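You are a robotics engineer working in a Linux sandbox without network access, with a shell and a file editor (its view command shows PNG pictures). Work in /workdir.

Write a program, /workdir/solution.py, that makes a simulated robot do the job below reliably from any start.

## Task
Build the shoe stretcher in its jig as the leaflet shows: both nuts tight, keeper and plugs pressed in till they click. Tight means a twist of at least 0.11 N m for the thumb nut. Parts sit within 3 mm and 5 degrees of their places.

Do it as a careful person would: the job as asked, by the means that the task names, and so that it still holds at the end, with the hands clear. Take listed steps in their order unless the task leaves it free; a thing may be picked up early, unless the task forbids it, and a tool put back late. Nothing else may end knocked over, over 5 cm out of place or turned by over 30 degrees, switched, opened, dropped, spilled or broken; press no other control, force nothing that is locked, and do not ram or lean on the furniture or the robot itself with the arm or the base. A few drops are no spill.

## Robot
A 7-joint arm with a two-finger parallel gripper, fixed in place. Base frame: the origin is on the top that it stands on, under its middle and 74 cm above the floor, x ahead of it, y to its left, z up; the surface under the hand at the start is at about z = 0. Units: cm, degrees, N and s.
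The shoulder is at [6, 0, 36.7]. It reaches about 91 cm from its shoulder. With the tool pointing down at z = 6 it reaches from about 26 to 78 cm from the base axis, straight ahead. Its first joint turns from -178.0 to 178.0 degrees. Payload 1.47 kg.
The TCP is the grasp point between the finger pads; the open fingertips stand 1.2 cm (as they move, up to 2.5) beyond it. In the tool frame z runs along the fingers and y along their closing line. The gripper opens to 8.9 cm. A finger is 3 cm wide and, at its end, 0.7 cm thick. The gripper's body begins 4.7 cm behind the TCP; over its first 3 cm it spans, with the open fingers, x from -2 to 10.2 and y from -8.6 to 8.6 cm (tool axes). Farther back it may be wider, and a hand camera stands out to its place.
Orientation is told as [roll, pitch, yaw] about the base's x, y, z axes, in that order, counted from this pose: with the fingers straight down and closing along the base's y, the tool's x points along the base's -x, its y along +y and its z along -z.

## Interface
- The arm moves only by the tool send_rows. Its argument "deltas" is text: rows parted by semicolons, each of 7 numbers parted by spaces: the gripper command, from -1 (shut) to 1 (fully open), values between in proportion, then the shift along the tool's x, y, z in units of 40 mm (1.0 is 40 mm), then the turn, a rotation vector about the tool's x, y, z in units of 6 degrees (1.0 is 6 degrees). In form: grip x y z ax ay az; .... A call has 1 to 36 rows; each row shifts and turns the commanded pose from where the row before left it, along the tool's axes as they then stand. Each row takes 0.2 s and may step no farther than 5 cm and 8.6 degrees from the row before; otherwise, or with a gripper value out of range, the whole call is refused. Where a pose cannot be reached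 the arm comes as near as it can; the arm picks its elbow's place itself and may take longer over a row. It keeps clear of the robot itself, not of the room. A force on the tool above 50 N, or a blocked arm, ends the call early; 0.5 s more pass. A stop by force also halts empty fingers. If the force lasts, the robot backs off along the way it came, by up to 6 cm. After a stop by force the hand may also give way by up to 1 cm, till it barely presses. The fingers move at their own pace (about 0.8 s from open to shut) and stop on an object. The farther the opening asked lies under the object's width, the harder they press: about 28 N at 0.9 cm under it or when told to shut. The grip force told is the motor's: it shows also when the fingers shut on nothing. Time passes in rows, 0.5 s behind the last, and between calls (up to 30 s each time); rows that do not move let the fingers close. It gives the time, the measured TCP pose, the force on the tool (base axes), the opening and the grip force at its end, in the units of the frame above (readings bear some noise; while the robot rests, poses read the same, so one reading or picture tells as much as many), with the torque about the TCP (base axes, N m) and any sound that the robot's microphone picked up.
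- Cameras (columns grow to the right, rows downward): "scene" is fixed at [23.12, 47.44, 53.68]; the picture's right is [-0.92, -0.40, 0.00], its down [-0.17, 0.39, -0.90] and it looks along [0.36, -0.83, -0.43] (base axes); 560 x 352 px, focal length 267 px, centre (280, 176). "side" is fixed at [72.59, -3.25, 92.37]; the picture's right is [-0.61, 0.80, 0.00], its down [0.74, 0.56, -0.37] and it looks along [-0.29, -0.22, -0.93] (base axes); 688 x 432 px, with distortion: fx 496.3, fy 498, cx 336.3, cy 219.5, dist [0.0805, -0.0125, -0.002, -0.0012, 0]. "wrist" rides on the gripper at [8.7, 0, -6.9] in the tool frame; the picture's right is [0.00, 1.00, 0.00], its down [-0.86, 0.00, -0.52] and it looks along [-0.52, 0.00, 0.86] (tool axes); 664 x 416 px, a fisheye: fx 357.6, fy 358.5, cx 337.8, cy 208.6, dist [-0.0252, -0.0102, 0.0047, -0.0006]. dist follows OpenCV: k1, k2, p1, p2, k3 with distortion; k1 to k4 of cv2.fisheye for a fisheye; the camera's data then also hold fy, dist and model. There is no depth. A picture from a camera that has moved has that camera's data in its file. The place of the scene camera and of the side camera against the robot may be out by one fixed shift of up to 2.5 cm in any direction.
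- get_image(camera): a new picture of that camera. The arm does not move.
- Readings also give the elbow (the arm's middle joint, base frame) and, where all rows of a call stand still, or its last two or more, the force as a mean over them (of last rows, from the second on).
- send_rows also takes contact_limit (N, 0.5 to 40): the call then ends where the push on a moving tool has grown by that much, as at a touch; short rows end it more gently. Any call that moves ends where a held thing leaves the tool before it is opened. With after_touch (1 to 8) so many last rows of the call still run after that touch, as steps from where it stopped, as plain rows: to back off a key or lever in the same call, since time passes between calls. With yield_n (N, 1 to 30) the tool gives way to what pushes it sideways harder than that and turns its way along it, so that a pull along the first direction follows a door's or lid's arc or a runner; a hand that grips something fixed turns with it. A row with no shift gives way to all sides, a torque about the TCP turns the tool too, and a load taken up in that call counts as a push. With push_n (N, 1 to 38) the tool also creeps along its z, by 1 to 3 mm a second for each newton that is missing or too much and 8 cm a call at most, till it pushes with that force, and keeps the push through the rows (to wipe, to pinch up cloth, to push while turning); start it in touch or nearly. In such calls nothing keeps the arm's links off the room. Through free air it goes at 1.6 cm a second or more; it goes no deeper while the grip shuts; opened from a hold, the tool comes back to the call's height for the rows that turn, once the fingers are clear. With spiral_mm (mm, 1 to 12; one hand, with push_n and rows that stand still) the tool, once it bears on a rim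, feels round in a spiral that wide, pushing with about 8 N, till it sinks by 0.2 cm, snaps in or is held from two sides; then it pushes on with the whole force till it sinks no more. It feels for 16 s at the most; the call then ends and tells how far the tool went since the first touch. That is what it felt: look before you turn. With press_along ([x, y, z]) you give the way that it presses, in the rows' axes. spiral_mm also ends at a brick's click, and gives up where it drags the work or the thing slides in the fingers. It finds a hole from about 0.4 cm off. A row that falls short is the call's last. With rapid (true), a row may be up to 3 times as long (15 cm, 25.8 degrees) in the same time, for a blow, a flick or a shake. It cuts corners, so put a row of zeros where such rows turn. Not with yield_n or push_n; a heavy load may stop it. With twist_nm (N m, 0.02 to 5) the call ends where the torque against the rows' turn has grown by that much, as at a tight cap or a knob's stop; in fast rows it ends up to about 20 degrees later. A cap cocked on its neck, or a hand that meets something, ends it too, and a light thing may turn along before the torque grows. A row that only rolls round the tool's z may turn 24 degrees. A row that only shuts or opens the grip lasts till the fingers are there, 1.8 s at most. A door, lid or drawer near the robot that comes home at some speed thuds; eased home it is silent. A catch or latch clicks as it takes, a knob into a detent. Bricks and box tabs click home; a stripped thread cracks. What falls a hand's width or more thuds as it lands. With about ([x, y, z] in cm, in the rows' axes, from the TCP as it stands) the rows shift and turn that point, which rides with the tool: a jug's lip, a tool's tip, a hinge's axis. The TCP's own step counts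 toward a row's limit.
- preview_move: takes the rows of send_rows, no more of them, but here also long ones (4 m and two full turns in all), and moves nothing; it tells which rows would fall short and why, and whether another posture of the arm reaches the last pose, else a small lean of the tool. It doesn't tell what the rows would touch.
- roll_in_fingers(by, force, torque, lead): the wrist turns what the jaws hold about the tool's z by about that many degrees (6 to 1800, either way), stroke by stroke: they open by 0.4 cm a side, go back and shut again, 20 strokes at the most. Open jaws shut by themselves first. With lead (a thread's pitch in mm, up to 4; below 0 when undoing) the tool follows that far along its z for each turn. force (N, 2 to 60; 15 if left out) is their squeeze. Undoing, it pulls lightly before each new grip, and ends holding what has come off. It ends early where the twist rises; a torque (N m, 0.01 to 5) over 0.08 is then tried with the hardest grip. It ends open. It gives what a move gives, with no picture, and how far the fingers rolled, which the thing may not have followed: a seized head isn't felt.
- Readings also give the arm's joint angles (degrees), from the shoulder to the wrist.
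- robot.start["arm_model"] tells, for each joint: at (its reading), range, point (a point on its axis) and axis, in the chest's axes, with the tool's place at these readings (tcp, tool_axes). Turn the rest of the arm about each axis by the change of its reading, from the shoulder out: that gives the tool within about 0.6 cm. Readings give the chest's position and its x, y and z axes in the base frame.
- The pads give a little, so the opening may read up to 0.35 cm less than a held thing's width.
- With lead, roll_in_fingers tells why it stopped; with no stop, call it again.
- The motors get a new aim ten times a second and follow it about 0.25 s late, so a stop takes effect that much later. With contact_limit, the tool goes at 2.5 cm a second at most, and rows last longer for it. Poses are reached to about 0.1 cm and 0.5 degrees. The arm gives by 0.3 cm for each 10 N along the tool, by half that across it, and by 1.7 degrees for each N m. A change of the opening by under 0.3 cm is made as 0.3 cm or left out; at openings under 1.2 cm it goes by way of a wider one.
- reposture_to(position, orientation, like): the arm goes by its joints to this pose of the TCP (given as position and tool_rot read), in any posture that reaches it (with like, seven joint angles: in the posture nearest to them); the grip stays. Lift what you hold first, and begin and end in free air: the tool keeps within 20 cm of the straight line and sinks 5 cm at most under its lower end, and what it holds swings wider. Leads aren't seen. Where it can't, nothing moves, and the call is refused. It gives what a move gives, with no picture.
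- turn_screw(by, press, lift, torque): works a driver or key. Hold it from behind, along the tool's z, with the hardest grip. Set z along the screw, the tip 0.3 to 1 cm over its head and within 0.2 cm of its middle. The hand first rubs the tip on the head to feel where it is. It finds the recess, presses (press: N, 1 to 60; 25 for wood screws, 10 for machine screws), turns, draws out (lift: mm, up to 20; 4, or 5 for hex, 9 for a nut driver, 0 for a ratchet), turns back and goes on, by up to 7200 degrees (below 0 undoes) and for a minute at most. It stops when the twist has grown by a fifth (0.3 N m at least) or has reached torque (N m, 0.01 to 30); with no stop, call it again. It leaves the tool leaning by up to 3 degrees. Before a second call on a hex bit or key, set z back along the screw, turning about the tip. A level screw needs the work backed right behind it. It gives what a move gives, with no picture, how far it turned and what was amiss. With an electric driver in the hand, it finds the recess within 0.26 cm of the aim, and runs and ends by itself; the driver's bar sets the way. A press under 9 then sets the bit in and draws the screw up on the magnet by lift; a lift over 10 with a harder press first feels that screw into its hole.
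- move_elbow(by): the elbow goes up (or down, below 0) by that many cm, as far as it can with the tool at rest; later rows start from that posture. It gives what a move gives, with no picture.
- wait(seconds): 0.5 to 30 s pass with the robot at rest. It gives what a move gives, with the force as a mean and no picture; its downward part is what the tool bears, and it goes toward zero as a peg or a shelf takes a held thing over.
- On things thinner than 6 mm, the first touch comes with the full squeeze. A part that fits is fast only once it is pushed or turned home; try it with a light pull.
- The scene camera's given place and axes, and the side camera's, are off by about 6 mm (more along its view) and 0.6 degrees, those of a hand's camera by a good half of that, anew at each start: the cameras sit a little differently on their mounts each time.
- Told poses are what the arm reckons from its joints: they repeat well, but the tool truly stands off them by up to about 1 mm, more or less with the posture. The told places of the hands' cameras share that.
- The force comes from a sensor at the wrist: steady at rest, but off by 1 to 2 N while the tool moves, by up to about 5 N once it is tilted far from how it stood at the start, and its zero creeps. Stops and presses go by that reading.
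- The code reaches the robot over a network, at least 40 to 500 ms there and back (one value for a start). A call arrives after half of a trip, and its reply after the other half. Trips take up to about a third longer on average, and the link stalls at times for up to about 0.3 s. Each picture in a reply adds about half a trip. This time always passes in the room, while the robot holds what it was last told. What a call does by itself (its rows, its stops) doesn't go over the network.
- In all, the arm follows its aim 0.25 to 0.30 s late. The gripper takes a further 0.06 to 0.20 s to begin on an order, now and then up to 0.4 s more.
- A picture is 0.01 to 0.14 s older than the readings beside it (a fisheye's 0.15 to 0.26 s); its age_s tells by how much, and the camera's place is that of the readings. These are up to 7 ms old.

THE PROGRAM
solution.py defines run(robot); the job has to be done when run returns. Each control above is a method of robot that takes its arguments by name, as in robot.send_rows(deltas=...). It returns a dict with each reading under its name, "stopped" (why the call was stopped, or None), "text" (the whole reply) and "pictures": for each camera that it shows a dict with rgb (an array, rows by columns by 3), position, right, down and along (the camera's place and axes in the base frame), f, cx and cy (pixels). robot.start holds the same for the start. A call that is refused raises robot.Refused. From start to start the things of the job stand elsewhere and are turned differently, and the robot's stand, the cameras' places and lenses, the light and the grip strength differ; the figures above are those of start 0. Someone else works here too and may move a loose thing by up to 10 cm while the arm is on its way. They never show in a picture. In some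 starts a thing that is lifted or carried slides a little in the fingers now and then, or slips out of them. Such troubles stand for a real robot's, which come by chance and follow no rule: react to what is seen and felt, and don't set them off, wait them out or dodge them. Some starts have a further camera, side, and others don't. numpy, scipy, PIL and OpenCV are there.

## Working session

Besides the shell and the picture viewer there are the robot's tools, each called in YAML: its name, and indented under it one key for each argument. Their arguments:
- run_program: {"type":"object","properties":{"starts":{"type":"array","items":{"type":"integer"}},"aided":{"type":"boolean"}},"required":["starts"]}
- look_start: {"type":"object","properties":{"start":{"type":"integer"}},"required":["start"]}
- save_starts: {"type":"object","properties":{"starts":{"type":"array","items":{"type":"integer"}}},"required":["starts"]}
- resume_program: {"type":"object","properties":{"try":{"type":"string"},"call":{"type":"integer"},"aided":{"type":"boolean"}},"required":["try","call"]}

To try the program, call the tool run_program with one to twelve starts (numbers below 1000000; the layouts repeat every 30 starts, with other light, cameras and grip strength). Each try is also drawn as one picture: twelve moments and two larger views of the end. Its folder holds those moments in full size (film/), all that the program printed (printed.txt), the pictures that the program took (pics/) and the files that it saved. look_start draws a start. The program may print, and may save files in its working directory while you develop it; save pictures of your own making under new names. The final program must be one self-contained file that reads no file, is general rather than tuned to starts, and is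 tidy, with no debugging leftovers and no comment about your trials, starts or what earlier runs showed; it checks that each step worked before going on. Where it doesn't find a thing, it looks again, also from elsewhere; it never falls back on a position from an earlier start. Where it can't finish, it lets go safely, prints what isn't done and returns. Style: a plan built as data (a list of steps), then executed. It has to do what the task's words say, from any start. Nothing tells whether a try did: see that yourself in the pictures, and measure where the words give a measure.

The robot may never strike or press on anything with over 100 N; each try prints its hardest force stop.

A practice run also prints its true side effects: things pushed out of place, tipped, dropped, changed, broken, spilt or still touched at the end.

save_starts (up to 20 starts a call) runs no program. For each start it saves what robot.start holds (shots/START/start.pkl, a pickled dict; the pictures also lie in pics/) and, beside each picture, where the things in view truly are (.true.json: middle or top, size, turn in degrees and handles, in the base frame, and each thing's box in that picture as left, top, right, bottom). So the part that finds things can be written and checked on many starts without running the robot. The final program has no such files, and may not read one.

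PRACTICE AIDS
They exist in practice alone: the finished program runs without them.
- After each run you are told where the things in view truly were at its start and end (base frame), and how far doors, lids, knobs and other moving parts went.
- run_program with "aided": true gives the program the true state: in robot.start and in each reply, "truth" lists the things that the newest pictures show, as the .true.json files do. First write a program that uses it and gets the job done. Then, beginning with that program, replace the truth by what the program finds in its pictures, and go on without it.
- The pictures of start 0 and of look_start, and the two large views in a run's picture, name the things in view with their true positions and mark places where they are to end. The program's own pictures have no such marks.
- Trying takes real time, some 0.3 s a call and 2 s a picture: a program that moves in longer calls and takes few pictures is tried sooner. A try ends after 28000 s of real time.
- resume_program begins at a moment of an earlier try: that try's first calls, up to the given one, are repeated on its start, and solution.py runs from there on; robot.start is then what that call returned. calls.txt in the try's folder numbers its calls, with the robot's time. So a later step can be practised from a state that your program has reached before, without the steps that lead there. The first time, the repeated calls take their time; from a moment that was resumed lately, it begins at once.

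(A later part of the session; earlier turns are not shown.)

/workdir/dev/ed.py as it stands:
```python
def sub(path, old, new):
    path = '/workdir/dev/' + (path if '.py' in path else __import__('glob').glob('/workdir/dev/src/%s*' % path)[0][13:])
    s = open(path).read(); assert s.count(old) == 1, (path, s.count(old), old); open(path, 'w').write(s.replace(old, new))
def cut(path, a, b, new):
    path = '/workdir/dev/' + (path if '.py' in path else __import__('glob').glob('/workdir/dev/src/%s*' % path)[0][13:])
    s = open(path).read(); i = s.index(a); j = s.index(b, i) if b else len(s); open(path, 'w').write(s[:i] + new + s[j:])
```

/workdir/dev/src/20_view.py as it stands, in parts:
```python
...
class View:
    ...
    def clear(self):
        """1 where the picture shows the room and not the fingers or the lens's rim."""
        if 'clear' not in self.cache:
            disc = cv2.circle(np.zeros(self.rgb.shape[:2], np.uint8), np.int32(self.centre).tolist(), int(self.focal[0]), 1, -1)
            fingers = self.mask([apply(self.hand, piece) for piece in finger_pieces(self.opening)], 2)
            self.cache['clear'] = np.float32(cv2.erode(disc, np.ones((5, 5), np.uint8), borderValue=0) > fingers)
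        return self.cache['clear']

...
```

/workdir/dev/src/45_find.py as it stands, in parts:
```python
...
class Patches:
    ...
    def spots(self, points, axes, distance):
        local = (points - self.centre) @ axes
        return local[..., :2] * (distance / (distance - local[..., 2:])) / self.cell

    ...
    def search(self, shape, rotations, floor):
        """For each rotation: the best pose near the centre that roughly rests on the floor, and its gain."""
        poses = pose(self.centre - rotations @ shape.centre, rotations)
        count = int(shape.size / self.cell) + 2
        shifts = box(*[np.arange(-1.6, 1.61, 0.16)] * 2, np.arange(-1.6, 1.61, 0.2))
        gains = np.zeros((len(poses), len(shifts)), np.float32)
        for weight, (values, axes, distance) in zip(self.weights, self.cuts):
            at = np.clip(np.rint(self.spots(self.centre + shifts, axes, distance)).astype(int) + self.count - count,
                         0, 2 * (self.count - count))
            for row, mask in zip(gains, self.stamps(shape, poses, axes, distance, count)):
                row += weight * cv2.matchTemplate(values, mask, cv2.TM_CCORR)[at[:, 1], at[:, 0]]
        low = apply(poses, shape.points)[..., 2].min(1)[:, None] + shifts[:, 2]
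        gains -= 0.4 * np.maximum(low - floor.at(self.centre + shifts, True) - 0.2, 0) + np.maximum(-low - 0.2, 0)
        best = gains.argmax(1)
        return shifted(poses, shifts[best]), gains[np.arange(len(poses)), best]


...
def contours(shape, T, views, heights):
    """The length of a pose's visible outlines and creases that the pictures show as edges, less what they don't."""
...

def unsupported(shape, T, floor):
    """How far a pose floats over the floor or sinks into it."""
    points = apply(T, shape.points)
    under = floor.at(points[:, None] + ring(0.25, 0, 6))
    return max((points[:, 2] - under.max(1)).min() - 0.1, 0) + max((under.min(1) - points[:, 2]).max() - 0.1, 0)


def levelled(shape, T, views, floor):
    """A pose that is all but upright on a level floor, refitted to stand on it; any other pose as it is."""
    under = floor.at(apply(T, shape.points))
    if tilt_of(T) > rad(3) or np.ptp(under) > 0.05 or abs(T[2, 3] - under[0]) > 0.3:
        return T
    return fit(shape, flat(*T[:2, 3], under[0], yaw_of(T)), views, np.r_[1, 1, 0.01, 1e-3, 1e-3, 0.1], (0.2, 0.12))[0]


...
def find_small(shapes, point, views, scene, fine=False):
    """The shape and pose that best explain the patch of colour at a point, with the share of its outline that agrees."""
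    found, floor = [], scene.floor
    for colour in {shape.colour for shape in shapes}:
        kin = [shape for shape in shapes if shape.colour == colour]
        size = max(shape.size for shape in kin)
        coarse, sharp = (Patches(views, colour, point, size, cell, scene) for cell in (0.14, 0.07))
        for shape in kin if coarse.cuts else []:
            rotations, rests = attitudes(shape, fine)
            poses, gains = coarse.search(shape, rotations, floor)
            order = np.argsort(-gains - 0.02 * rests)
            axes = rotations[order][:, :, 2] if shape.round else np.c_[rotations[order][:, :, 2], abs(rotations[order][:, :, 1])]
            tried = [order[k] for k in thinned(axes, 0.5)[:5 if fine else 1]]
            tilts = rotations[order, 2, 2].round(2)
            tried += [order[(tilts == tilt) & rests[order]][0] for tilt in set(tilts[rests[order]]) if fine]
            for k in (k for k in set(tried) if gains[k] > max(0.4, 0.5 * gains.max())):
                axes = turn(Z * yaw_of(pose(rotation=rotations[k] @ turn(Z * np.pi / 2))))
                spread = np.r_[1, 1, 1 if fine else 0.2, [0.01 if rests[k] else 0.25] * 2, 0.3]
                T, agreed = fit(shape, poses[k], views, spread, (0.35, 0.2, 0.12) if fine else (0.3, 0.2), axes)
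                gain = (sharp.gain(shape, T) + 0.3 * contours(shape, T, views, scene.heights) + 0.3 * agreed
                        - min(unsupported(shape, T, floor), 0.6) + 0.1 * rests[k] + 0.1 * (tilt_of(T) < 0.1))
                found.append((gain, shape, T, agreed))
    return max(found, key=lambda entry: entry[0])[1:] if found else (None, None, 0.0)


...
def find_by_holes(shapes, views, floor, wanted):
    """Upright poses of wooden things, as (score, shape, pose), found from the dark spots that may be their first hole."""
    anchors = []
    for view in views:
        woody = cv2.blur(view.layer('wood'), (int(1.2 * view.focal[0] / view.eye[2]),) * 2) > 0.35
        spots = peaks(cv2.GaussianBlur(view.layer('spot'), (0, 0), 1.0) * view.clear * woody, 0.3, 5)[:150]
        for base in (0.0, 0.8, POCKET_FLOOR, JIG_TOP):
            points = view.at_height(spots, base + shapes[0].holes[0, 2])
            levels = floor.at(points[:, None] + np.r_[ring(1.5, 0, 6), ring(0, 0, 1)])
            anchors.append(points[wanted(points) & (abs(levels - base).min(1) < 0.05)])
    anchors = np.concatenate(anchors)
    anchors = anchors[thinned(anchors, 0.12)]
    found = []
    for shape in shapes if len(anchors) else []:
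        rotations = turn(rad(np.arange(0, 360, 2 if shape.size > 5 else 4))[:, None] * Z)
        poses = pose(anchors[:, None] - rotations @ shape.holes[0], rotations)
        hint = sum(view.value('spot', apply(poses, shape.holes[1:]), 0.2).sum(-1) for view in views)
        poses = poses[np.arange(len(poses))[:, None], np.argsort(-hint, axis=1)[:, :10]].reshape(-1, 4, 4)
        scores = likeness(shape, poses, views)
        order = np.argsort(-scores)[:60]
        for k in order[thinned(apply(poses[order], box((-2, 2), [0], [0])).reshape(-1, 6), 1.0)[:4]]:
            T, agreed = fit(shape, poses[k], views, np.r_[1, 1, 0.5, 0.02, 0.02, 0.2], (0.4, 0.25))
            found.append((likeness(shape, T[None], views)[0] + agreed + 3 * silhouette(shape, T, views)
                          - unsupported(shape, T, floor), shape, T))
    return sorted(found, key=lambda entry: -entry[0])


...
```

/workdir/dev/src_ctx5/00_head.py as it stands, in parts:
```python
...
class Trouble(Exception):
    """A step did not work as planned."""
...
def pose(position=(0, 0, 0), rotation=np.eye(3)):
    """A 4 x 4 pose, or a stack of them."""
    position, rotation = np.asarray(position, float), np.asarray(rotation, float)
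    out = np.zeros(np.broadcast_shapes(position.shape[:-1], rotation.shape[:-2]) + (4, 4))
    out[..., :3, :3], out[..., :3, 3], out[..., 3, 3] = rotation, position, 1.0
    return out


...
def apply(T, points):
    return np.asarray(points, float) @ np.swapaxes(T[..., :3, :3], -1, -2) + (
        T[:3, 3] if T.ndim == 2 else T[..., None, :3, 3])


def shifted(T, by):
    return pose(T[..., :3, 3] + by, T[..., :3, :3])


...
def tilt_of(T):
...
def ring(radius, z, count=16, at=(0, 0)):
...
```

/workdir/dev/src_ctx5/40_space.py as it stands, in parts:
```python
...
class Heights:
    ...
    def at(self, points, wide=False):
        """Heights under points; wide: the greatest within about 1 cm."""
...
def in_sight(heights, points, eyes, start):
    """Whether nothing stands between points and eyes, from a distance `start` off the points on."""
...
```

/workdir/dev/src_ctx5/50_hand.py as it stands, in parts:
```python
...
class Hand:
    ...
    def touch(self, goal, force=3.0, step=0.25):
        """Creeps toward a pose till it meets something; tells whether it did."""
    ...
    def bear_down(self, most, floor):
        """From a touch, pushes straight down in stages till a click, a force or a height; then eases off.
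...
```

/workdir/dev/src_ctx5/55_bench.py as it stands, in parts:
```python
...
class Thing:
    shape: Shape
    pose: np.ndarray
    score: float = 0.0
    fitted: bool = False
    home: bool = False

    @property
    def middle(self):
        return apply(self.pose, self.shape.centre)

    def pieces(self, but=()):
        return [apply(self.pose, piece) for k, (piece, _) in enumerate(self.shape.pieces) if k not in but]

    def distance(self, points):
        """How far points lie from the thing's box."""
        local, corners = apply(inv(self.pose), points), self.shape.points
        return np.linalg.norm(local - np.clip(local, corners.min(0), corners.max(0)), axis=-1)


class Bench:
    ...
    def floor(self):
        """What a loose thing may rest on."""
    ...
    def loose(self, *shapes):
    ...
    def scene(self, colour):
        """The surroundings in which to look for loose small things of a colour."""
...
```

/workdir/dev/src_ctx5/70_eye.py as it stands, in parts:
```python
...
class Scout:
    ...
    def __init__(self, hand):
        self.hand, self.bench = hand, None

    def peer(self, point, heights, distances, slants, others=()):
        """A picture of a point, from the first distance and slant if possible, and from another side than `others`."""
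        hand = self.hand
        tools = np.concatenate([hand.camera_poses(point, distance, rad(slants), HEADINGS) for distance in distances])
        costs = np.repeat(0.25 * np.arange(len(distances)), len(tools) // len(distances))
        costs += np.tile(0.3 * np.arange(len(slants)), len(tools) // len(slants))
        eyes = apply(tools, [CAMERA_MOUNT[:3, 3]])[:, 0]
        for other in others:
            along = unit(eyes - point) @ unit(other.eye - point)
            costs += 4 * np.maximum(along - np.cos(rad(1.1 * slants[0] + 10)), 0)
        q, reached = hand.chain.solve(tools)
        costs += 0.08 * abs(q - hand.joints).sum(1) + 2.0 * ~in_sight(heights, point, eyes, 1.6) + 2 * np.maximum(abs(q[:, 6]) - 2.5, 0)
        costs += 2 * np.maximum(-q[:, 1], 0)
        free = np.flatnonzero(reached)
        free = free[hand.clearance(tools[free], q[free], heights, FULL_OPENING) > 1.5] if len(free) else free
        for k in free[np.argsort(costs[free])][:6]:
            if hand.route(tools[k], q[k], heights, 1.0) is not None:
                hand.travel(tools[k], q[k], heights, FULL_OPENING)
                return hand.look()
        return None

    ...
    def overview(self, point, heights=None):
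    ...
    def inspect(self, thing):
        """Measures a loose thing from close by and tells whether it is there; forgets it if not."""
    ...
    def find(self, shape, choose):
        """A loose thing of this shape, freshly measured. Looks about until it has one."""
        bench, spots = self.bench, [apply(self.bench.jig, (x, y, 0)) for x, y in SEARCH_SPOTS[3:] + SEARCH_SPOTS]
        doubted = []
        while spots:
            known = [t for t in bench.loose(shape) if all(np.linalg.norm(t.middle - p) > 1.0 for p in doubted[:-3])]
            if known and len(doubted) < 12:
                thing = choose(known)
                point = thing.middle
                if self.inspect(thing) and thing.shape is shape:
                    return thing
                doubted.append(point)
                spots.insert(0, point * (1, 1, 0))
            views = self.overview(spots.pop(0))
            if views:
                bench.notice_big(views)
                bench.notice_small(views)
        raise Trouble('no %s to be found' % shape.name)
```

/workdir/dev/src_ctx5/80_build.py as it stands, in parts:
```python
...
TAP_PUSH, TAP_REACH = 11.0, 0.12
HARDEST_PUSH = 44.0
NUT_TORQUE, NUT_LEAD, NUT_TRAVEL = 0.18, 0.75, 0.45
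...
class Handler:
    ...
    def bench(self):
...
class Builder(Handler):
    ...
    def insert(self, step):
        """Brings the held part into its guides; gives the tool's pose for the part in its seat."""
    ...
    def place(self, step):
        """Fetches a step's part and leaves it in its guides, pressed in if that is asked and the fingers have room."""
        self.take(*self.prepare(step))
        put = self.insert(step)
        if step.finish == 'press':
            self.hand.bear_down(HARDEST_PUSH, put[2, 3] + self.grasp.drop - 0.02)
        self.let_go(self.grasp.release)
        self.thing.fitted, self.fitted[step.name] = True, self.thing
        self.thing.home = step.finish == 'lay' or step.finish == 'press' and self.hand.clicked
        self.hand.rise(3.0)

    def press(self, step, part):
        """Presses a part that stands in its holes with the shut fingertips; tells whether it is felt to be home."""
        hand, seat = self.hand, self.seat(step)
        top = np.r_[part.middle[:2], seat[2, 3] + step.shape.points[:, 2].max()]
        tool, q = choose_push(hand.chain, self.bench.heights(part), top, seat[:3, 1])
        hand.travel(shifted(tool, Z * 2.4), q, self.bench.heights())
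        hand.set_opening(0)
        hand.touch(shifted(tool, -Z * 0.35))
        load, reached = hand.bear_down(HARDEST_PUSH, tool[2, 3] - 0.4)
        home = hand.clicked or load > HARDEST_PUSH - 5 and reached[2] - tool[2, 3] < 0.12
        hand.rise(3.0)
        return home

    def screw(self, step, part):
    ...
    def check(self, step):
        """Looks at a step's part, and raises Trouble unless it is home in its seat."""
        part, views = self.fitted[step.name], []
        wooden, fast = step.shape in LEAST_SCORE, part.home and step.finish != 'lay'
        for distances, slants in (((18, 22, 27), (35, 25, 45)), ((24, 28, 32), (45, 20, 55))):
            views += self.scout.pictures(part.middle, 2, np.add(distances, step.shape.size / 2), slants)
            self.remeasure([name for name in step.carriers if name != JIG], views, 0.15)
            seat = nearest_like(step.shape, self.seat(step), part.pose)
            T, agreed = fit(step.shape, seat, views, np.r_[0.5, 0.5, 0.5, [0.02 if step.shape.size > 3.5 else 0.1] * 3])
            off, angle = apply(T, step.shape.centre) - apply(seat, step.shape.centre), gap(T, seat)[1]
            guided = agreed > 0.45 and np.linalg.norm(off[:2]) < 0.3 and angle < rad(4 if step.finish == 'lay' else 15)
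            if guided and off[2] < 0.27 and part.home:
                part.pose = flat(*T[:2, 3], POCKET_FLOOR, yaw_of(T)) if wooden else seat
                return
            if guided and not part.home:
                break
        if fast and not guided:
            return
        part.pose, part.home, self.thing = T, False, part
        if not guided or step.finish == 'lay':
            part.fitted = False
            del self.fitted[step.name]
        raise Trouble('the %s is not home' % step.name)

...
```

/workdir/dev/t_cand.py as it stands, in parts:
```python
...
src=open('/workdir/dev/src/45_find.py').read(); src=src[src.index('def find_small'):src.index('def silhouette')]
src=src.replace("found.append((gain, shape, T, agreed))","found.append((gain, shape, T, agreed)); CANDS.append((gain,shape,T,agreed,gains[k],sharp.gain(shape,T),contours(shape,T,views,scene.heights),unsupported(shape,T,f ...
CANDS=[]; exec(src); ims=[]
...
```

View /workdir/dev/o.png

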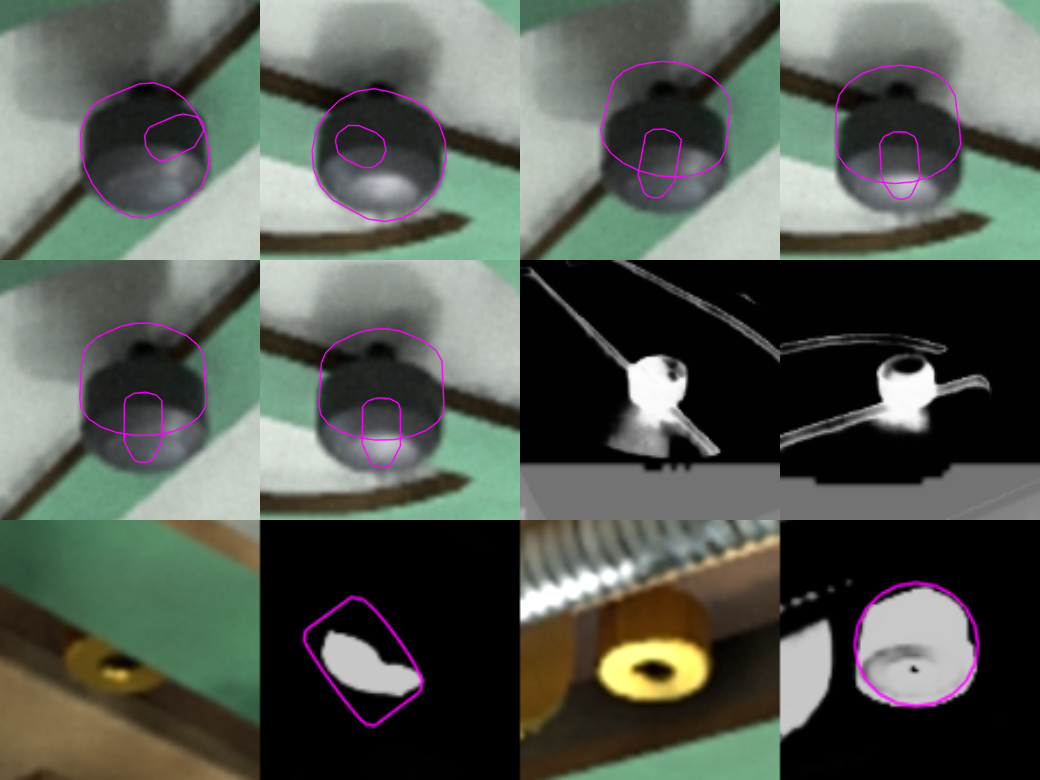

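```bash
cd /workdir/dev; export OMP_NUM_THREADS=1; python - <<'E'
from ed import *
cut('45', "        low = apply(poses, shape.points)[..., 2].min(1)", "        best = gains.argmax(1)", """        points = apply(poses, shape.points)
        feet = points[np.arange(len(poses)), points[..., 2].argmin(1)][:, None] + shifts
        gains -= (0.4 * np.maximum(feet[..., 2] - floor.at(self.centre + shifts, True) - 0.2, 0)
                  + np.clip(floor.at(feet) - feet[..., 2] - 0.2, 0, 0.6))
""")
cut('45', "def unsupported(", "def levelled(", '''def unsupported(shape, T, floor):
    """How far a pose floats over the floor, and how far it sinks into it."""
    points = apply(T, shape.points)
    under = floor.at(points[:, None] + ring(0.25, 0, 6))
    return np.maximum([(points[:, 2] - under.max(1)).min() - 0.1, (under.min(1) - points[:, 2]).max() - 0.1], 0)


''')
sub('45', "- unsupported(shape, T, floor), shape, T))", "- unsupported(shape, T, floor).sum(), shape, T))")
cut('45', "                gain = (sharp.gain(shape, T)", "    return max(found", """                floats, sinks = unsupported(shape, T, floor)
                gain = (sharp.gain(shape, T) + 0.3 * contours(shape, T, views, scene.heights) + 0.3 * agreed
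                        - min(floats + sinks, 0.6) + 0.1 * rests[k] + 0.1 * (tilt_of(T) < 0.1))
                found += [(gain, shape, T, agreed)] if sinks < 0.6 else []
""")
sub('70', "        costs += 2 * np.maximum(-q[:, 1], 0)\n", "        costs += 2 * np.maximum(-q[:, 1], 0) + (1.5 * ~in_sight(self.bench.ground, point, eyes, 0.5) if self.bench else 0)\n")
sub('70', "self.hand, self.bench = hand, None", "self.hand, self.bench, self.dismissed = hand, None, []")
cut('70', "        doubted = []\n", "            views = self.overview(spots.pop(0))", """        while spots:
            doubts = {thing: sum(thing.distance(point) < 0.3 for point in self.dismissed) for thing in bench.loose(shape)}
            fewest = min(doubts.values(), default=2)
            if fewest < 2 and len(self.dismissed) < 25:
                thing = choose([thing for thing in doubts if doubts[thing] == fewest])
                point = thing.middle
                if self.inspect(thing) and thing.shape is shape:
                    return thing
                self.dismissed.append(point)
                spots.insert(0, point * (1, 1, 0))
""")
sub('70', "        raise Trouble('no %s to be found' % shape.name)", "        self.dismissed.clear()\n        raise Trouble('no %s to be found' % shape.name)")
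sub('55', "    home: bool = False\n", "    home: bool = False\n    presses: int = 0\n")
sub('80', "HARDEST_PUSH = 44.0", "HELD_PUSH, HARDEST_PUSH = 30.0, 44.0")
sub('80', "self.hand.bear_down(HARDEST_PUSH, put[2, 3] + self.grasp.drop - 0.02)", "self.hand.bear_down(HELD_PUSH, put[2, 3] + self.grasp.drop - 0.02)")
sub('80', """        hand.touch(shifted(tool, -Z * 0.35))
        load, reached = hand.bear_down(HARDEST_PUSH, tool[2, 3] - 0.4)
        home = hand.clicked or load > HARDEST_PUSH - 5 and reached[2] - tool[2, 3] < 0.12
""", """        hand.touch(shifted(tool, -Z * 0.35))
        part.presses, home = part.presses + 1, False
        if hand.pose[2, 3] - tool[2, 3] < step.entry + 0.05:
            load, reached = hand.bear_down(HARDEST_PUSH, tool[2, 3] - 0.4)
            home = hand.clicked or load > HARDEST_PUSH - 5 and reached[2] - tool[2, 3] < 0.12
""")
sub('80', """        if not guided or step.finish == 'lay':
            part.fitted = False
""", """        if not guided or step.finish == 'lay' or part.presses >= 2:
            part.fitted, part.presses = False, 0
""")
sub('t_cand.py', """src=src.replace("found.append((gain, shape, T, agreed))","found.append((gain, shape, T, agreed)); CANDS""", """src=src.replace("if sinks < 0.6 else []","if sinks < 0.6 else []; CANDS""")
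sub('t_cand.py', "unsupported(shape,T,floor),rests", "floats-sinks,rests")
E
./reg '019_start[15]' 021
```

```text
15 plug [-0.    0.28  0.03] a0.49 tilt 143/147 slants [55, 56] apart 72 d [15, 15]
8 plug [-0.15 -0.01  0.21] a0.63 tilt 93/93 slants [56, 56] apart 81 d [15, 15]
2 of 43 mean [ 0.003 -0.006 -0.064  0.84 ] sd [0.069 0.071 0.059 0.102] mina 0.4945498142630433 16s
11 thumb nut [0.41 0.03 0.16] a0.50 tilt 56/0 slants [57, 56] apart 82 d [16, 16]
1 of 22 mean [-0.004 -0.005 -0.074  0.896] sd [0.079 0.05  0.059 0.105] mina 0.5680606213855021 19s
0 of 11 mean [-0.016  0.023 -0.12   0.87 ] sd [0.061 0.052 0.066 0.058] mina 0.7412872159369245 11s
021_start3 77 bad plug t33 true bunion plug t153 d[-0.06 -0.31 -0.46]
021_start3 110 missed bunion plug t153
Counter({'ok': 81, 'none': 12, 'bad': 1, 'missed': 1}) mean dp 0.074 dt 0.2
```

```bash
cd /workdir/dev; ./mk
```

```text
(no output)
```

run_program:
  starts: [2,5,7,8,9,10,11,12]
  aided: true

```text
start 2: the program ran to its end; ended at 1504 s after 508 calls; force stops 0; side effects: none; picture: runs/022_start2/film.png
truly, at the start (base frame, cm): toe half middle [69.2, 28.2, 2.2], turned -39.0 degrees; toe half middle [77.1, 36.4, 2.2], turned -31.0 degrees; heel block middle [29.0, 15.5, 2.3], turned 135.0 degrees; spreader spindle middle [59.5, 7.9, 3.0], turned -135.0 degrees; toe link middle [50.2, -6.4, 1.9], turned -135.0 degrees; brass keeper middle [25.2, -2.1, 0.9], turned -7.0 degrees; thumb nut middle [38.7, -11.3, 1.3], turned -38.0 degrees; bunion plug middle [47.2, -10.1, 1.8], turned 76.0 degrees; bunion plug middle [81.0, 14.6, 1.0], turned -161.0 degrees; thumb nut middle [53.0, -25.8, 0.5], turned -119.0 degrees; bunion plug middle [44.8, 7.7, 2.2], turned -132.0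 degrees; bunion plug middle [74.6, 13.1, 1.0], turned -62.0 degrees; parts board middle [56.2, 0.0, 1.3], turned -135.0 degrees; sanding sleeve middle [24.5, -14.4, 2.5], turned -135.0 degrees
truly, at the end (base frame, cm): toe half middle [43.2, 12.4, 3.4], turned -136.0 degrees; toe half middle [46.9, 8.5, 3.4], turned -135.0 degrees; heel block middle [58.9, 24.2, 3.5], turned -135.0 degrees; spreader spindle middle [56.8, 22.0, 4.6], turned -135.0 degrees; toe link middle [41.1, 6.6, 4.2], turned -136.0 degrees; brass keeper middle [58.3, 23.6, 5.8], turned 45.0 degrees; thumb nut middle [42.7, 4.9, 4.9], turned -19.0 degrees; bunion plug middle [47.2, -10.0, 1.8], turned 76.0 degrees; bunion plug middle [81.0, 14.6, 1.0], turned -161.0 degrees; thumb nut middle [53.0, -25.8, 0.5], turned -119.0 degrees; bunion plug middle [40.5, 29.6, 1.0], turned -105.0 degrees; bunion plug middle [74.6, 13.1, 1.0], turned -62.0 degrees; leaflet middle [72.3, -11.1, 13.3], turned -135.0 degrees; knurled nut middle [32.9, -27.9, 0.7], turned -135.0 degrees; brass spacer middle [32.2, -19.5, 0.7], turned -135.0 degrees; parts board middle [56.2, 0.0, 1.3], turned -135.0 degrees
Stopped: no way to take the thumb nut. Not done: right nut, left instep plug, right instep plug, left front plug, right front plug.

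start 5: the program ran to its end; ended at 1155 s after 399 calls; force stops 0; side effects: none; picture: runs/022_start5/film.png
truly, at the start (base frame, cm): toe half middle [25.4, 3.0, 2.2], turned 3.0 degrees; toe half middle [29.4, 14.0, 2.2], turned 16.0 degrees; heel block middle [26.6, -43.8, 2.3], turned 94.0 degrees; spreader spindle middle [34.9, -22.3, 3.0], turned -91.0 degrees; toe link middle [38.2, -39.0, 1.9], turned -91.0 degrees; brass keeper middle [41.5, -54.6, 0.9], turned -148.0 degrees; thumb nut middle [18.2, -40.3, 0.5], turned 16.0 degrees; bunion plug middle [44.9, 3.9, 1.0], turned -109.0 degrees; bunion plug middle [26.9, -21.4, 2.2], turned 0.0 degrees; thumb nut middle [14.7, -23.0, 0.5], turned 60.0 degrees; bunion plug middle [25.7, -31.0, 2.2], turned -4.0 degrees; bunion plug middle [41.2, -42.6, 1.8], turned -41.0 degrees; leaflet middle [57.9, -25.6, 13.3], turned -88.0 degrees; parts board middle [38.0, -30.2, 1.3], turned -91.0 degrees; brass spacer middle [36.5, -56.0, 0.7], turned -90.0 degrees; sanding sleeve middle [27.5, -57.8, 2.5], turned -90.0 degrees
truly, at the end (base frame, cm): toe half middle [25.4, 3.0, 2.2], turned 3.0 degrees; toe half middle [28.0, 12.0, 2.2], turned 36.0 degrees; heel block middle [26.6, -43.8, 2.3], turned 94.0 degrees; spreader spindle middle [34.9, -22.3, 3.0], turned -91.0 degrees; toe link middle [38.2, -39.0, 1.9], turned -91.0 degrees; brass keeper middle [41.5, -54.6, 0.9], turned -148.0 degrees; thumb nut middle [18.2, -40.3, 0.5], turned 16.0 degrees; bunion plug middle [44.9, 3.9, 1.0], turned -109.0 degrees; bunion plug middle [27.3, -18.1, 2.0], turned -58.0 degrees; thumb nut middle [14.7, -23.0, 0.5], turned 60.0 degrees; bunion plug middle [9.8, -45.4, 1.0], turned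 -31.0 degrees; bunion plug middle [41.2, -42.6, 1.8], turned -41.0 degrees; shine caddy middle [28.5, 54.0, 1.6], turned -90.0 degrees
Stopped: the left toe half does not go into its place. Not done: left toe half, right toe half, heel block, spindle, keeper, toe link, left nut, right nut, left instep plug, right instep plug, left front plug, right front plug.

start 7: the program ran to its end; ended at 1354 s after 524 calls; force stops 0; side effects: none; picture: runs/022_start7/film.png
truly, at the start (base frame, cm): toe half middle [69.7, -30.4, 2.2], turned -92.0 degrees; toe half middle [80.7, -22.5, 2.2], turned -66.0 degrees; heel block middle [18.1, -26.3, 2.3], turned -75.0 degrees; spreader spindle middle [52.7, -36.8, 2.9], turned 172.0 degrees; toe link middle [31.0, -40.0, 1.9], turned -180.0 degrees; brass keeper middle [16.3, -17.8, 0.9], turned -78.0 degrees; thumb nut middle [24.1, -26.8, 0.5], turned 154.0 degrees; bunion plug middle [41.3, -16.0, 1.0], turned -163.0 degrees; bunion plug middle [39.6, -25.8, 2.2], turned 131.0 degrees; thumb nut middle [16.7, -50.9, 0.5], turned 92.0 degrees; bunion plug middle [37.5, -39.3, 1.8], turned -73.0 degrees; bunion plug middle [70.4, -46.3, 1.0], turned -19.0 degrees; parts board middle [39.8, -39.7, 1.3], turned -180.0 degrees; leaflet middle [46.4, -58.4, 13.3], turned 180.0 degrees
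truly, at the end (base frame, cm): toe half middle [39.2, -21.8, 3.4], turned -180.0 degrees; toe half middle [39.2, -27.1, 3.4], turned -180.0 degrees; heel block middle [58.8, -24.5, 3.5], turned -179.0 degrees; spreader spindle middle [55.7, -24.5, 4.6], turned 180.0 degrees; toe link middle [33.6, -24.4, 4.2], turned 180.0 degrees; brass keeper middle [57.9, -24.5, 5.8], turned 0.0 degrees; thumb nut middle [33.6, -22.3, 4.9], turned 163.0 degrees; bunion plug middle [42.2, -22.3, 5.6], turned -152.0 degrees; bunion plug middle [37.0, -21.9, 4.1], turned 133.0 degrees; thumb nut middle [33.6, -26.6, 4.9], turned 119.0 degrees; bunion plug middle [42.2, -26.6, 5.6], turned -54.0 degrees; bunion plug middle [37.0, -27.0, 4.2], turned -132.0 degrees; parts board middle [39.8, -39.8, 1.3], turned 180.0 degrees; sanding sleeve middle [7.2, -27.5, 2.5], turned -180.0 degrees; leaflet middle [46.4, -58.4, 13.3], turned 180.0 degrees; brass spacer middle [9.0, -36.5, 0.7], turned 180.0 degrees
The shoe stretcher is built.

start 8: the program ran to its end; ended at 1800 s after 582 calls; force stops 0; side effects: none; picture: runs/022_start8/film.png
truly, at the start (base frame, cm): toe half middle [29.7, 1.8, 2.2], turned 1.0 degrees; toe half middle [32.1, 18.7, 2.2], turned -63.0 degrees; heel block middle [7.6, -49.1, 2.3], turned 164.0 degrees; spreader spindle middle [11.1, -26.6, 2.0], turned -4.0 degrees; toe link middle [35.0, -34.0, 1.9], turned -90.0 degrees; brass keeper middle [37.1, -28.8, 1.7], turned 119.0 degrees; thumb nut middle [30.1, -50.8, 0.5], turned 15.0 degrees; bunion plug middle [27.1, -26.9, 1.0], turned 88.0 degrees; bunion plug middle [42.7, -19.2, 0.8], turned -166.0 degrees; thumb nut middle [18.2, -40.4, 0.5], turned -49.0 degrees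; bunion plug middle [32.9, -1.0, 1.0], turned 69.0 degrees; bunion plug middle [26.9, -32.9, 0.9], turned 87.0 degrees; leaflet middle [54.1, -16.1, 13.3], turned -93.0 degrees; parts board middle [34.8, -25.2, 1.3], turned -90.0 degrees
truly, at the end (base frame, cm): toe half middle [16.8, -25.7, 3.4], turned -90.0 degrees; toe half middle [22.1, -25.7, 3.4], turned -90.0 degrees; heel block middle [19.4, -6.1, 3.5], turned -90.0 degrees; spreader spindle middle [19.4, -9.2, 4.6], turned -90.0 degrees; toe link middle [19.5, -31.2, 4.2], turned -88.0 degrees; brass keeper middle [19.5, -7.0, 5.8], turned -90.0 degrees; thumb nut middle [17.3, -31.2, 4.9], turned -1.0 degrees; bunion plug middle [21.6, -22.6, 5.5], turned -81.0 degrees; bunion plug middle [42.7, -19.2, 0.8], turned -166.0 degrees; thumb nut middle [21.6, -31.2, 4.9], turned -49.0 degrees; bunion plug middle [17.2, -22.6, 5.6], turned 27.0 degrees; bunion plug middle [22.0, -27.8, 4.2], turned -137.0 degrees; leaflet middle [54.1, -16.1, 13.3], turned -93.0 degrees; parts board middle [34.8, -25.2, 1.3], turned -90.0 degrees
Stopped: no way to take the plug. Not done: right front plug.

start 9: the program ran to its end; ended at 205 s after 82 calls; force stops 0; side effects: none; picture: runs/022_start9/film.png
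truly, at the start (base frame, cm): toe half middle [1.3, 29.5, 2.2], turned 80.0 degrees; toe half middle [-9.7, 30.2, 2.2], turned 91.0 degrees; heel block middle [57.2, 17.1, 2.3], turned -81.0 degrees; spreader spindle middle [28.6, 21.9, 2.6], turned 117.0 degrees; toe link middle [39.0, 40.0, 1.9], turned 0.0 degrees; brass keeper middle [50.2, 50.8, 0.9], turned -147.0 degrees; thumb nut middle [33.7, 43.1, 1.3], turned -163.0 degrees; bunion plug middle [44.7, 34.3, 1.8], turned -11.0 degrees; bunion plug middle [8.7, 31.9, 1.0], turned 162.0 degrees; thumb nut middle [24.7, 36.3, 1.3], turned -66.0 degrees; bunion plug middle [54.3, 32.3, 1.0], turned -151.0 degrees; bunion plug middle [50.1, 46.1, 1.8], turned -95.0 degrees; leaflet middle [24.9, 59.5, 13.3], turned -2.0 degrees; parts board middle [30.3, 39.7, 1.3], turned 0.0 degrees
truly, at the end (base frame, cm): toe half middle [1.3, 29.5, 2.2], turned 80.0 degrees; toe half middle [-9.6, 30.1, 2.2], turned 92.0 degrees; heel block middle [57.2, 17.1, 2.3], turned -81.0 degrees; spreader spindle middle [48.7, 3.5, 1.5], turned 90.0 degrees; toe link middle [39.0, 40.0, 1.9], turned 0.0 degrees; brass keeper middle [50.2, 50.8, 0.9], turned -147.0 degrees; thumb nut middle [33.7, 43.1, 1.3], turned -163.0 degrees; bunion plug middle [44.7, 34.3, 1.8], turned -11.0 degrees; bunion plug middle [8.7, 31.9, 1.0], turned 162.0 degrees; thumb nut middle [24.7, 36.3, 1.3], turned -66.0 degrees; bunion plug middle [54.3, 32.3, 1.0], turned -151.0 degrees; bunion plug middle [50.1, 46.1, 1.8], turned -95.0 degrees; leaflet middle [24.9, 59.5, 13.3], turned -2.0 degrees; parts board middle [30.3, 39.7, 1.3], turned 0.0 degrees
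Stopped: no toe half to be found. Not done: left toe half, right toe half, heel block, spindle, keeper, toe link, left nut, right nut, left instep plug, right instep plug, left front plug, right front plug.

start 10: the program ran to its end; ended at 1348 s after 468 calls; force stops 0; side effects: none; picture: runs/022_start10/film.png
truly, at the start (base frame, cm): toe half middle [30.4, 2.3, 2.2], turned -3.0 degrees; toe half middle [24.5, 10.7, 2.2], turned 4.0 degrees; heel block middle [16.6, -38.4, 2.3], turned -43.0 degrees; spreader spindle middle [22.1, -24.0, 2.7], turned 154.0 degrees; toe link middle [40.0, -34.0, 1.9], turned -90.0 degrees; brass keeper middle [40.8, -51.8, 0.9], turned -2.0 degrees; thumb nut middle [26.0, -45.6, 0.5], turned 142.0 degrees; bunion plug middle [32.6, 18.4, 1.0], turned 122.0 degrees; bunion plug middle [44.4, 0.4, 1.0], turned -11.0 degrees; thumb nut middle [24.5, -41.6, 0.5], turned -138.0 degrees; bunion plug middle [39.1, 15.3, 1.0], turned 41.0 degrees; bunion plug middle [46.7, 4.7, 1.0], turned 14.0 degrees; sanding sleeve middle [27.5, -57.8, 2.5], turned -90.0 degrees; rubber drum middle [25.5, -66.5, 2.5], turned -90.0 degrees
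truly, at the end (base frame, cm): toe half middle [21.8, -25.7, 3.4], turned -90.0 degrees; toe half middle [27.1, -25.7, 3.4], turned -90.0 degrees; heel block middle [24.4, -6.2, 3.5], turned -89.0 degrees; spreader spindle middle [24.4, -9.2, 4.6], turned -90.0 degrees; toe link middle [24.5, -31.3, 4.2], turned -89.0 degrees; brass keeper middle [24.5, -7.1, 5.8], turned -90.0 degrees; thumb nut middle [22.3, -31.2, 4.9], turned 132.0 degrees; bunion plug middle [26.6, -22.6, 5.6], turned 46.0 degrees; bunion plug middle [22.3, -22.6, 5.5], turned 24.0 degrees; thumb nut middle [26.6, -31.2, 4.9], turned -131.0 degrees; bunion plug middle [21.9, -27.8, 4.1], turned -47.0 degrees; bunion plug middle [27.0, -27.8, 4.2], turned 172.0 degrees; parts board middle [39.8, -25.2, 1.3], turned -90.0 degrees; sanding sleeve middle [27.5, -57.8, 2.5], turned -90.0 degrees; brass spacer middle [36.5, -56.0, 0.7], turned -90.0 degrees; leaflet middle [59.4, -18.0, 13.3], turned -90.0 degrees
The shoe stretcher is built.

start 11: the program ran to its end; ended at 1456 s after 536 calls; force stops 0; side effects: none; picture: runs/022_start11/film.png
truly, at the start (base frame, cm): toe half middle [24.6, 8.1, 2.2], turned 51.0 degrees; toe half middle [18.8, 17.2, 2.2], turned 38.0 degrees; heel block middle [48.5, -33.6, 2.3], turned -138.0 degrees; spreader spindle middle [41.6, -4.1, 3.0], turned -45.0 degrees; toe link middle [55.9, -13.4, 1.9], turned -45.0 degrees; brass keeper middle [54.9, -4.8, 1.3], turned -46.0 degrees; thumb nut middle [38.3, -7.8, 0.5], turned -131.0 degrees; bunion plug middle [36.3, 9.1, 1.8], turned -170.0 degrees; bunion plug middle [69.9, -11.8, 1.0], turned 44.0 degrees; thumb nut middle [51.5, -26.0, 0.5], turned 133.0 degrees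; bunion plug middle [47.1, 1.7, 2.1], turned -45.0 degrees; bunion plug middle [38.4, -19.6, 2.2], turned 170.0 degrees; parts board middle [49.5, -7.4, 1.3], turned -45.0 degrees; leaflet middle [58.2, 11.6, 13.3], turned -45.0 degrees; brass spacer middle [68.9, -31.5, 0.7], turned -45.0 degrees; sanding sleeve middle [63.9, -39.1, 2.5], turned -45.0 degrees
truly, at the end (base frame, cm): toe half middle [37.1, -20.5, 3.4], turned -45.0 degrees; toe half middle [40.9, -16.7, 3.4], turned -45.0 degrees; heel block middle [25.2, -4.7, 3.5], turned -44.0 degrees; spreader spindle middle [27.4, -6.9, 4.6], turned -45.0 degrees; toe link middle [43.0, -22.5, 4.2], turned -44.0 degrees; brass keeper middle [25.9, -5.3, 5.8], turned 136.0 degrees; thumb nut middle [41.4, -24.1, 4.9], turned 166.0 degrees; bunion plug middle [42.3, -18.2, 4.2], turned 13.0 degrees; bunion plug middle [38.4, -14.8, 5.6], turned 25.0 degrees; thumb nut middle [44.4, -20.9, 4.9], turned 122.0 degrees; bunion plug middle [38.6, -21.9, 4.2], turned -46.0 degrees; bunion plug middle [35.3, -18.0, 5.6], turned 157.0 degrees; parts board middle [49.5, -7.4, 1.3], turned -45.0 degrees; sanding sleeve middle [63.9, -39.1, 2.5], turned -45.0 degrees; brass spacer middle [68.9, -31.5, 0.7], turned -45.0 degrees; leaflet middle [58.2, 11.6, 13.3], turned -45.0 degrees
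The shoe stretcher is built.

start 12: the program ran to its end; ended at 1317 s after 494 calls; force stops 0; side effects: none; picture: runs/022_start12/film.png
truly, at the start (base frame, cm): toe half middle [24.4, 5.9, 2.2], turned 7.0 degrees; toe half middle [31.2, 13.9, 2.2], turned 10.0 degrees; heel block middle [26.7, -42.3, 2.3], turned 176.0 degrees; spreader spindle middle [36.6, -20.1, 3.0], turned -91.0 degrees; toe link middle [39.7, -36.8, 1.9], turned -91.0 degrees; brass keeper middle [16.4, -36.8, 0.9], turned 143.0 degrees; thumb nut middle [12.5, -27.1, 0.5], turned -177.0 degrees; bunion plug middle [28.8, -26.7, 2.2], turned 32.0 degrees; bunion plug middle [46.6, -13.1, 1.8], turned -74.0 degrees; thumb nut middle [45.6, -43.9, 1.3], turned -11.0 degrees; bunion plug middle [45.0, -28.8, 1.8], turned -60.0 degrees; bunion plug middle [22.8, -22.1, 2.2], turned 94.0 degrees; parts board middle [39.7, -28.1, 1.3], turned -91.0 degrees; leaflet middle [59.4, -18.0, 13.3], turned -90.0 degrees
truly, at the end (base frame, cm): toe half middle [21.8, -25.7, 3.4], turned -90.0 degrees; toe half middle [27.1, -25.7, 3.4], turned -90.0 degrees; heel block middle [24.5, -6.1, 3.5], turned -89.0 degrees; spreader spindle middle [24.5, -9.2, 4.6], turned -90.0 degrees; toe link middle [24.4, -31.2, 4.2], turned -89.0 degrees; brass keeper middle [24.5, -7.0, 5.8], turned 91.0 degrees; thumb nut middle [22.2, -31.2, 4.9], turned -120.0 degrees; bunion plug middle [27.0, -27.8, 4.2], turned 30.0 degrees; bunion plug middle [22.3, -22.6, 5.6], turned 52.0 degrees; thumb nut middle [26.6, -31.2, 4.9], turned -48.0 degrees; bunion plug middle [26.6, -22.6, 5.6], turned -48.0 degrees; bunion plug middle [21.8, -27.8, 4.1], turned 78.0 degrees; parts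 board middle [39.7, -28.1, 1.3], turned -91.0 degrees; sanding sleeve middle [27.5, -57.8, 2.5], turned -90.0 degrees; brass spacer middle [36.5, -56.0, 0.7], turned -90.0 degrees; leaflet middle [59.4, -18.0, 13.3], turned -90.0 degrees
The shoe stretcher is built.
```

```bash
cd /workdir/dev; ./sm 022_start2 022_start5 022_start8 022_start9 | cut -c1-330
```

```text
== 022_start2
Ltoe#15: ASIDE(plug t0) T0.02 ASIDE(half t0) T- l5/5 T0.05 | chk [-0.06, -0.02, 0.04] a0.78
Rtoe#74: l5/5 HAND[0.06, 0.19, 0.07] t0 T0.01 | chk [0.07, -0.01, 0.01] a0.86
heel block#97: !!the heel block is no longer where it was 
heel block#110: l5/5 T-0.02 | chk [0.0, -0.03, -0.05] a1.00
spindle#136: l0/0 T- | chk [0.06, -0.07, -0.03] a0.66
keeper#162: l15/15 T0.32 1N noclick -0.06 PRESS T0.32 18N* | chk [-0.08, 0.02, -0.12] a0.89
toe link#199: l0/0 T0.32 | chk [-0.07, 0.01, -0.01] a0.54
Lnut#222: !!the fingers do not come down round the thumb nut 
Lnut#237: !!the fingers do not come down round the thumb nut 
Lnut#252: ASIDE(nut t0) !!no way to take the thumb nut 
Lnut#270: !!the fingers do not come down round the thumb nut 
Lnut#285: !!the fingers do not come down round the thumb nut 
Lnut#300: l0/0 T0.46 r720 r720 r720 r1! r1! | chk [0.01, -0.01, -0.07] a0.79
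Rnut#339: ASIDE(nut t0) !!no way to take the thumb nut 
Rnut#360: ASIDE(nut t0) !!no way to take the thumb nut 
Rnut#383: ASIDE(nut t0) !!no way to take the thumb nut 
Rnut#409: ASIDE(nut t0) !!no way to take the thumb nut 
Rnut#433: ASIDE(nut t0) !!no way to take the thumb nut 
Rnut#454: ASIDE(nut t0) !!no way to take the thumb nut 
Rnut#482: ASIDE(nut t0) !!no way to take the thumb nut 
end calls 508 views 142 clock 1504 cpu 81
== 022_start5
Ltoe#16: ASIDE(plug t0) T0.09 l10/10 HAND[-0.07, 0.29, 0.02] t0 T1.04 SP[0.06, 0.13, 1.12] HAND[0.0, 0.27, 0.04] t9 T0.92 SP[-0.01, 0.59, 1.07] HAND[-0.1, 0.09, 0.08] t8 T0.89 SP[-0.06, 1.11, 1.02] !!the left toe half does not go into its place T1.97 
Ltoe#84: l10/10 HAND[0.03, 0.41, -0.04] t0 T0.96 SP[0.37, 0.53, 0.89] HAND[-0.06, 0.27, -0.01] t8 T0.70 SP[0.08, 0.28, 1.0] HAND[-0.03, 0.26, -0.05] t7 T0.67 SP[0.17, 0.79, 1.02] !!the left toe half does not go into its place T- 
Ltoe#140: l10/10 HAND[-0.03, 0.22, -0.05] t0 T0.77 SP[0.09, 0.21, 0.87] HAND[-0.02, 0.32, -0.11] t7 T0.69 SP[0.12, 1.01, 1.06] HAND[-0.1, 0.21, -0.06] t8 T0.71 SP[0.08, 0.95, 1.05] !!the left toe half does not go into its place T1.85 
Ltoe#187: l10/10 HAND[-0.08, 0.19, 0.05] t1 T0.86 SP[0.25, 0.04, 0.92] HAND[-0.11, 0.31, 0.03] t7 T0.78 SP[0.13, 0.54, 1.02] HAND[-0.1, 0.16, 0.06] t7 T0.76 SP[0.06, 0.84, 1.07] !!the left toe half does not go into its place T-0.22 
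Ltoe#241: l10/10 HAND[-0.02, 0.27, 0.04] t0 T0.83 SP[0.12, 0.03, 0.89] HAND[-0.03, 0.33, 0.05] t7 T0.78 SP[0.08, 0.31, 1.02] HAND[-0.02, 0.32, -0.08] t7 T0.72 SP[0.23, 0.95, 1.01] !!the left toe half does not go into its place T- 
Ltoe#293: l10/10 HAND[-0.08, 0.24, 0.06] t0 T0.89 SP[0.05, 0.03, 0.81] HAND[0.01, 0.35, 0.09] t7 T0.79 SP[0.11, 0.34, 0.92] HAND[-0.03, 0.17, 0.06] t8 T0.79 SP[0.05, 0.6, 0.95] !!the left toe half does not go into its place T1.69 
Ltoe#345: l15/15 T0.90 SP[0.05, -0.01, 0.85] HAND[-0.03, 0.52, -0.13] t7 T0.89 SP[-0.11, -0.01, 0.96] HAND[-0.06, 0.41, -0.07] t6 T0.87 SP[0.15, 0.72, 1.1] !!the left toe half does not go into its place T- 
end calls 399 views 65 clock 1154 cpu 30
== 022_start8
Ltoe#19: ASIDE(spindle t4) T-0.01 l5/5 T-0.03 | chk [-0.06, -0.02, 0.04] a0.83
Rtoe#67: l20/20 T0.39 SP[-0.02, -0.02, -0.02] | chk [-0.03, 0.06, 0.0] a0.86
heel block#91: l25/25 T0.34 SP[0.06, 0.01, -0.06] | chk [-0.02, 0.03, -0.14] a1.00
spindle#119: l20/20 T-0.01 | chk [-0.09, 0.02, -0.14] a0.72
keeper#145: l30/30 T0.17 1N noclick -0.21 PRESS T0.18 15N* | chk [-0.03, -0.05, 0.01] a0.68
toe link#182: l0/0 T0.38 | chk [0.15, 0.07, -0.11] a0.61
Lnut#212: l0/0 T0.50 r720 r720 r720 r1! r1! | chk [0.06, -0.0, -0.16] a0.76
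Rnut#251: l0/0 T1.09>1.08 T1.07>1.04 T0.42 r720 r720 r674! r1! | chk [0.0, 0.01, -0.08] a0.75
LinstepP#305: ASIDE(plug t143) T0.06 ASIDE(plug t51) !!no way to take the plug 
LinstepP#332: l68/25 HAND[-0.03, 0.11, -0.17] t4 T0.76>0.51 @[-0.08, -0.16] 30N noclick -0.01 PRESS T0.51 10N* | chk [-0.02, -0.01, -0.09] a0.92
RinstepP#377: ASIDE(plug t63) !!no way to take the plug 
RinstepP#386: ASIDE(plug t180) T0.45 l68/25 T0.81>0.47 @[0.07, -0.04] 31N noclick 0.04 PRESS T0.52 12N* | chk [0.01, 0.02, -0.09] a0.91
LfrontP#450: ASIDE(plug t93) T0.06 l39/10 T0.81>0.58 @[0.03, -0.03] 14N noclick -0.07 PRESS T0.46 9N* | chk [-0.03, 0.1, -0.11] a0.90
RfrontP#509: ASIDE(plug t51) !!no way to take the plug 
RfrontP#519: ASIDE(plug t51) !!no way to take the plug 
RfrontP#530: ASIDE(plug t51) !!no way to take the plug 
RfrontP#540: ASIDE(plug t51) !!no way to take the plug 
RfrontP#550: ASIDE(plug t51) !!no way to take the plug 
RfrontP#560: ASIDE(plug t51) !!no way to take the plug 
RfrontP#570: ASIDE(plug t51) !!no way to take the plug 
end calls 582 views 120 clock 1800 cpu 63
== 022_start9
Ltoe#15: ASIDE(spindle t25) T0.19 ASIDE(half t0) !!no free way for the hand T5.47 
Ltoe#50: !!no toe half to be found 
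Ltoe#51: !!no toe half to be found 
Ltoe#52: !!no toe half to be found 
Ltoe#53: !!no toe half to be found 
Ltoe#54: ASIDE(half t0) !!no free way for the hand T5.49 
Ltoe#79: !!no toe half to be found 
end calls 82 views 18 clock 205 cpu 51
```

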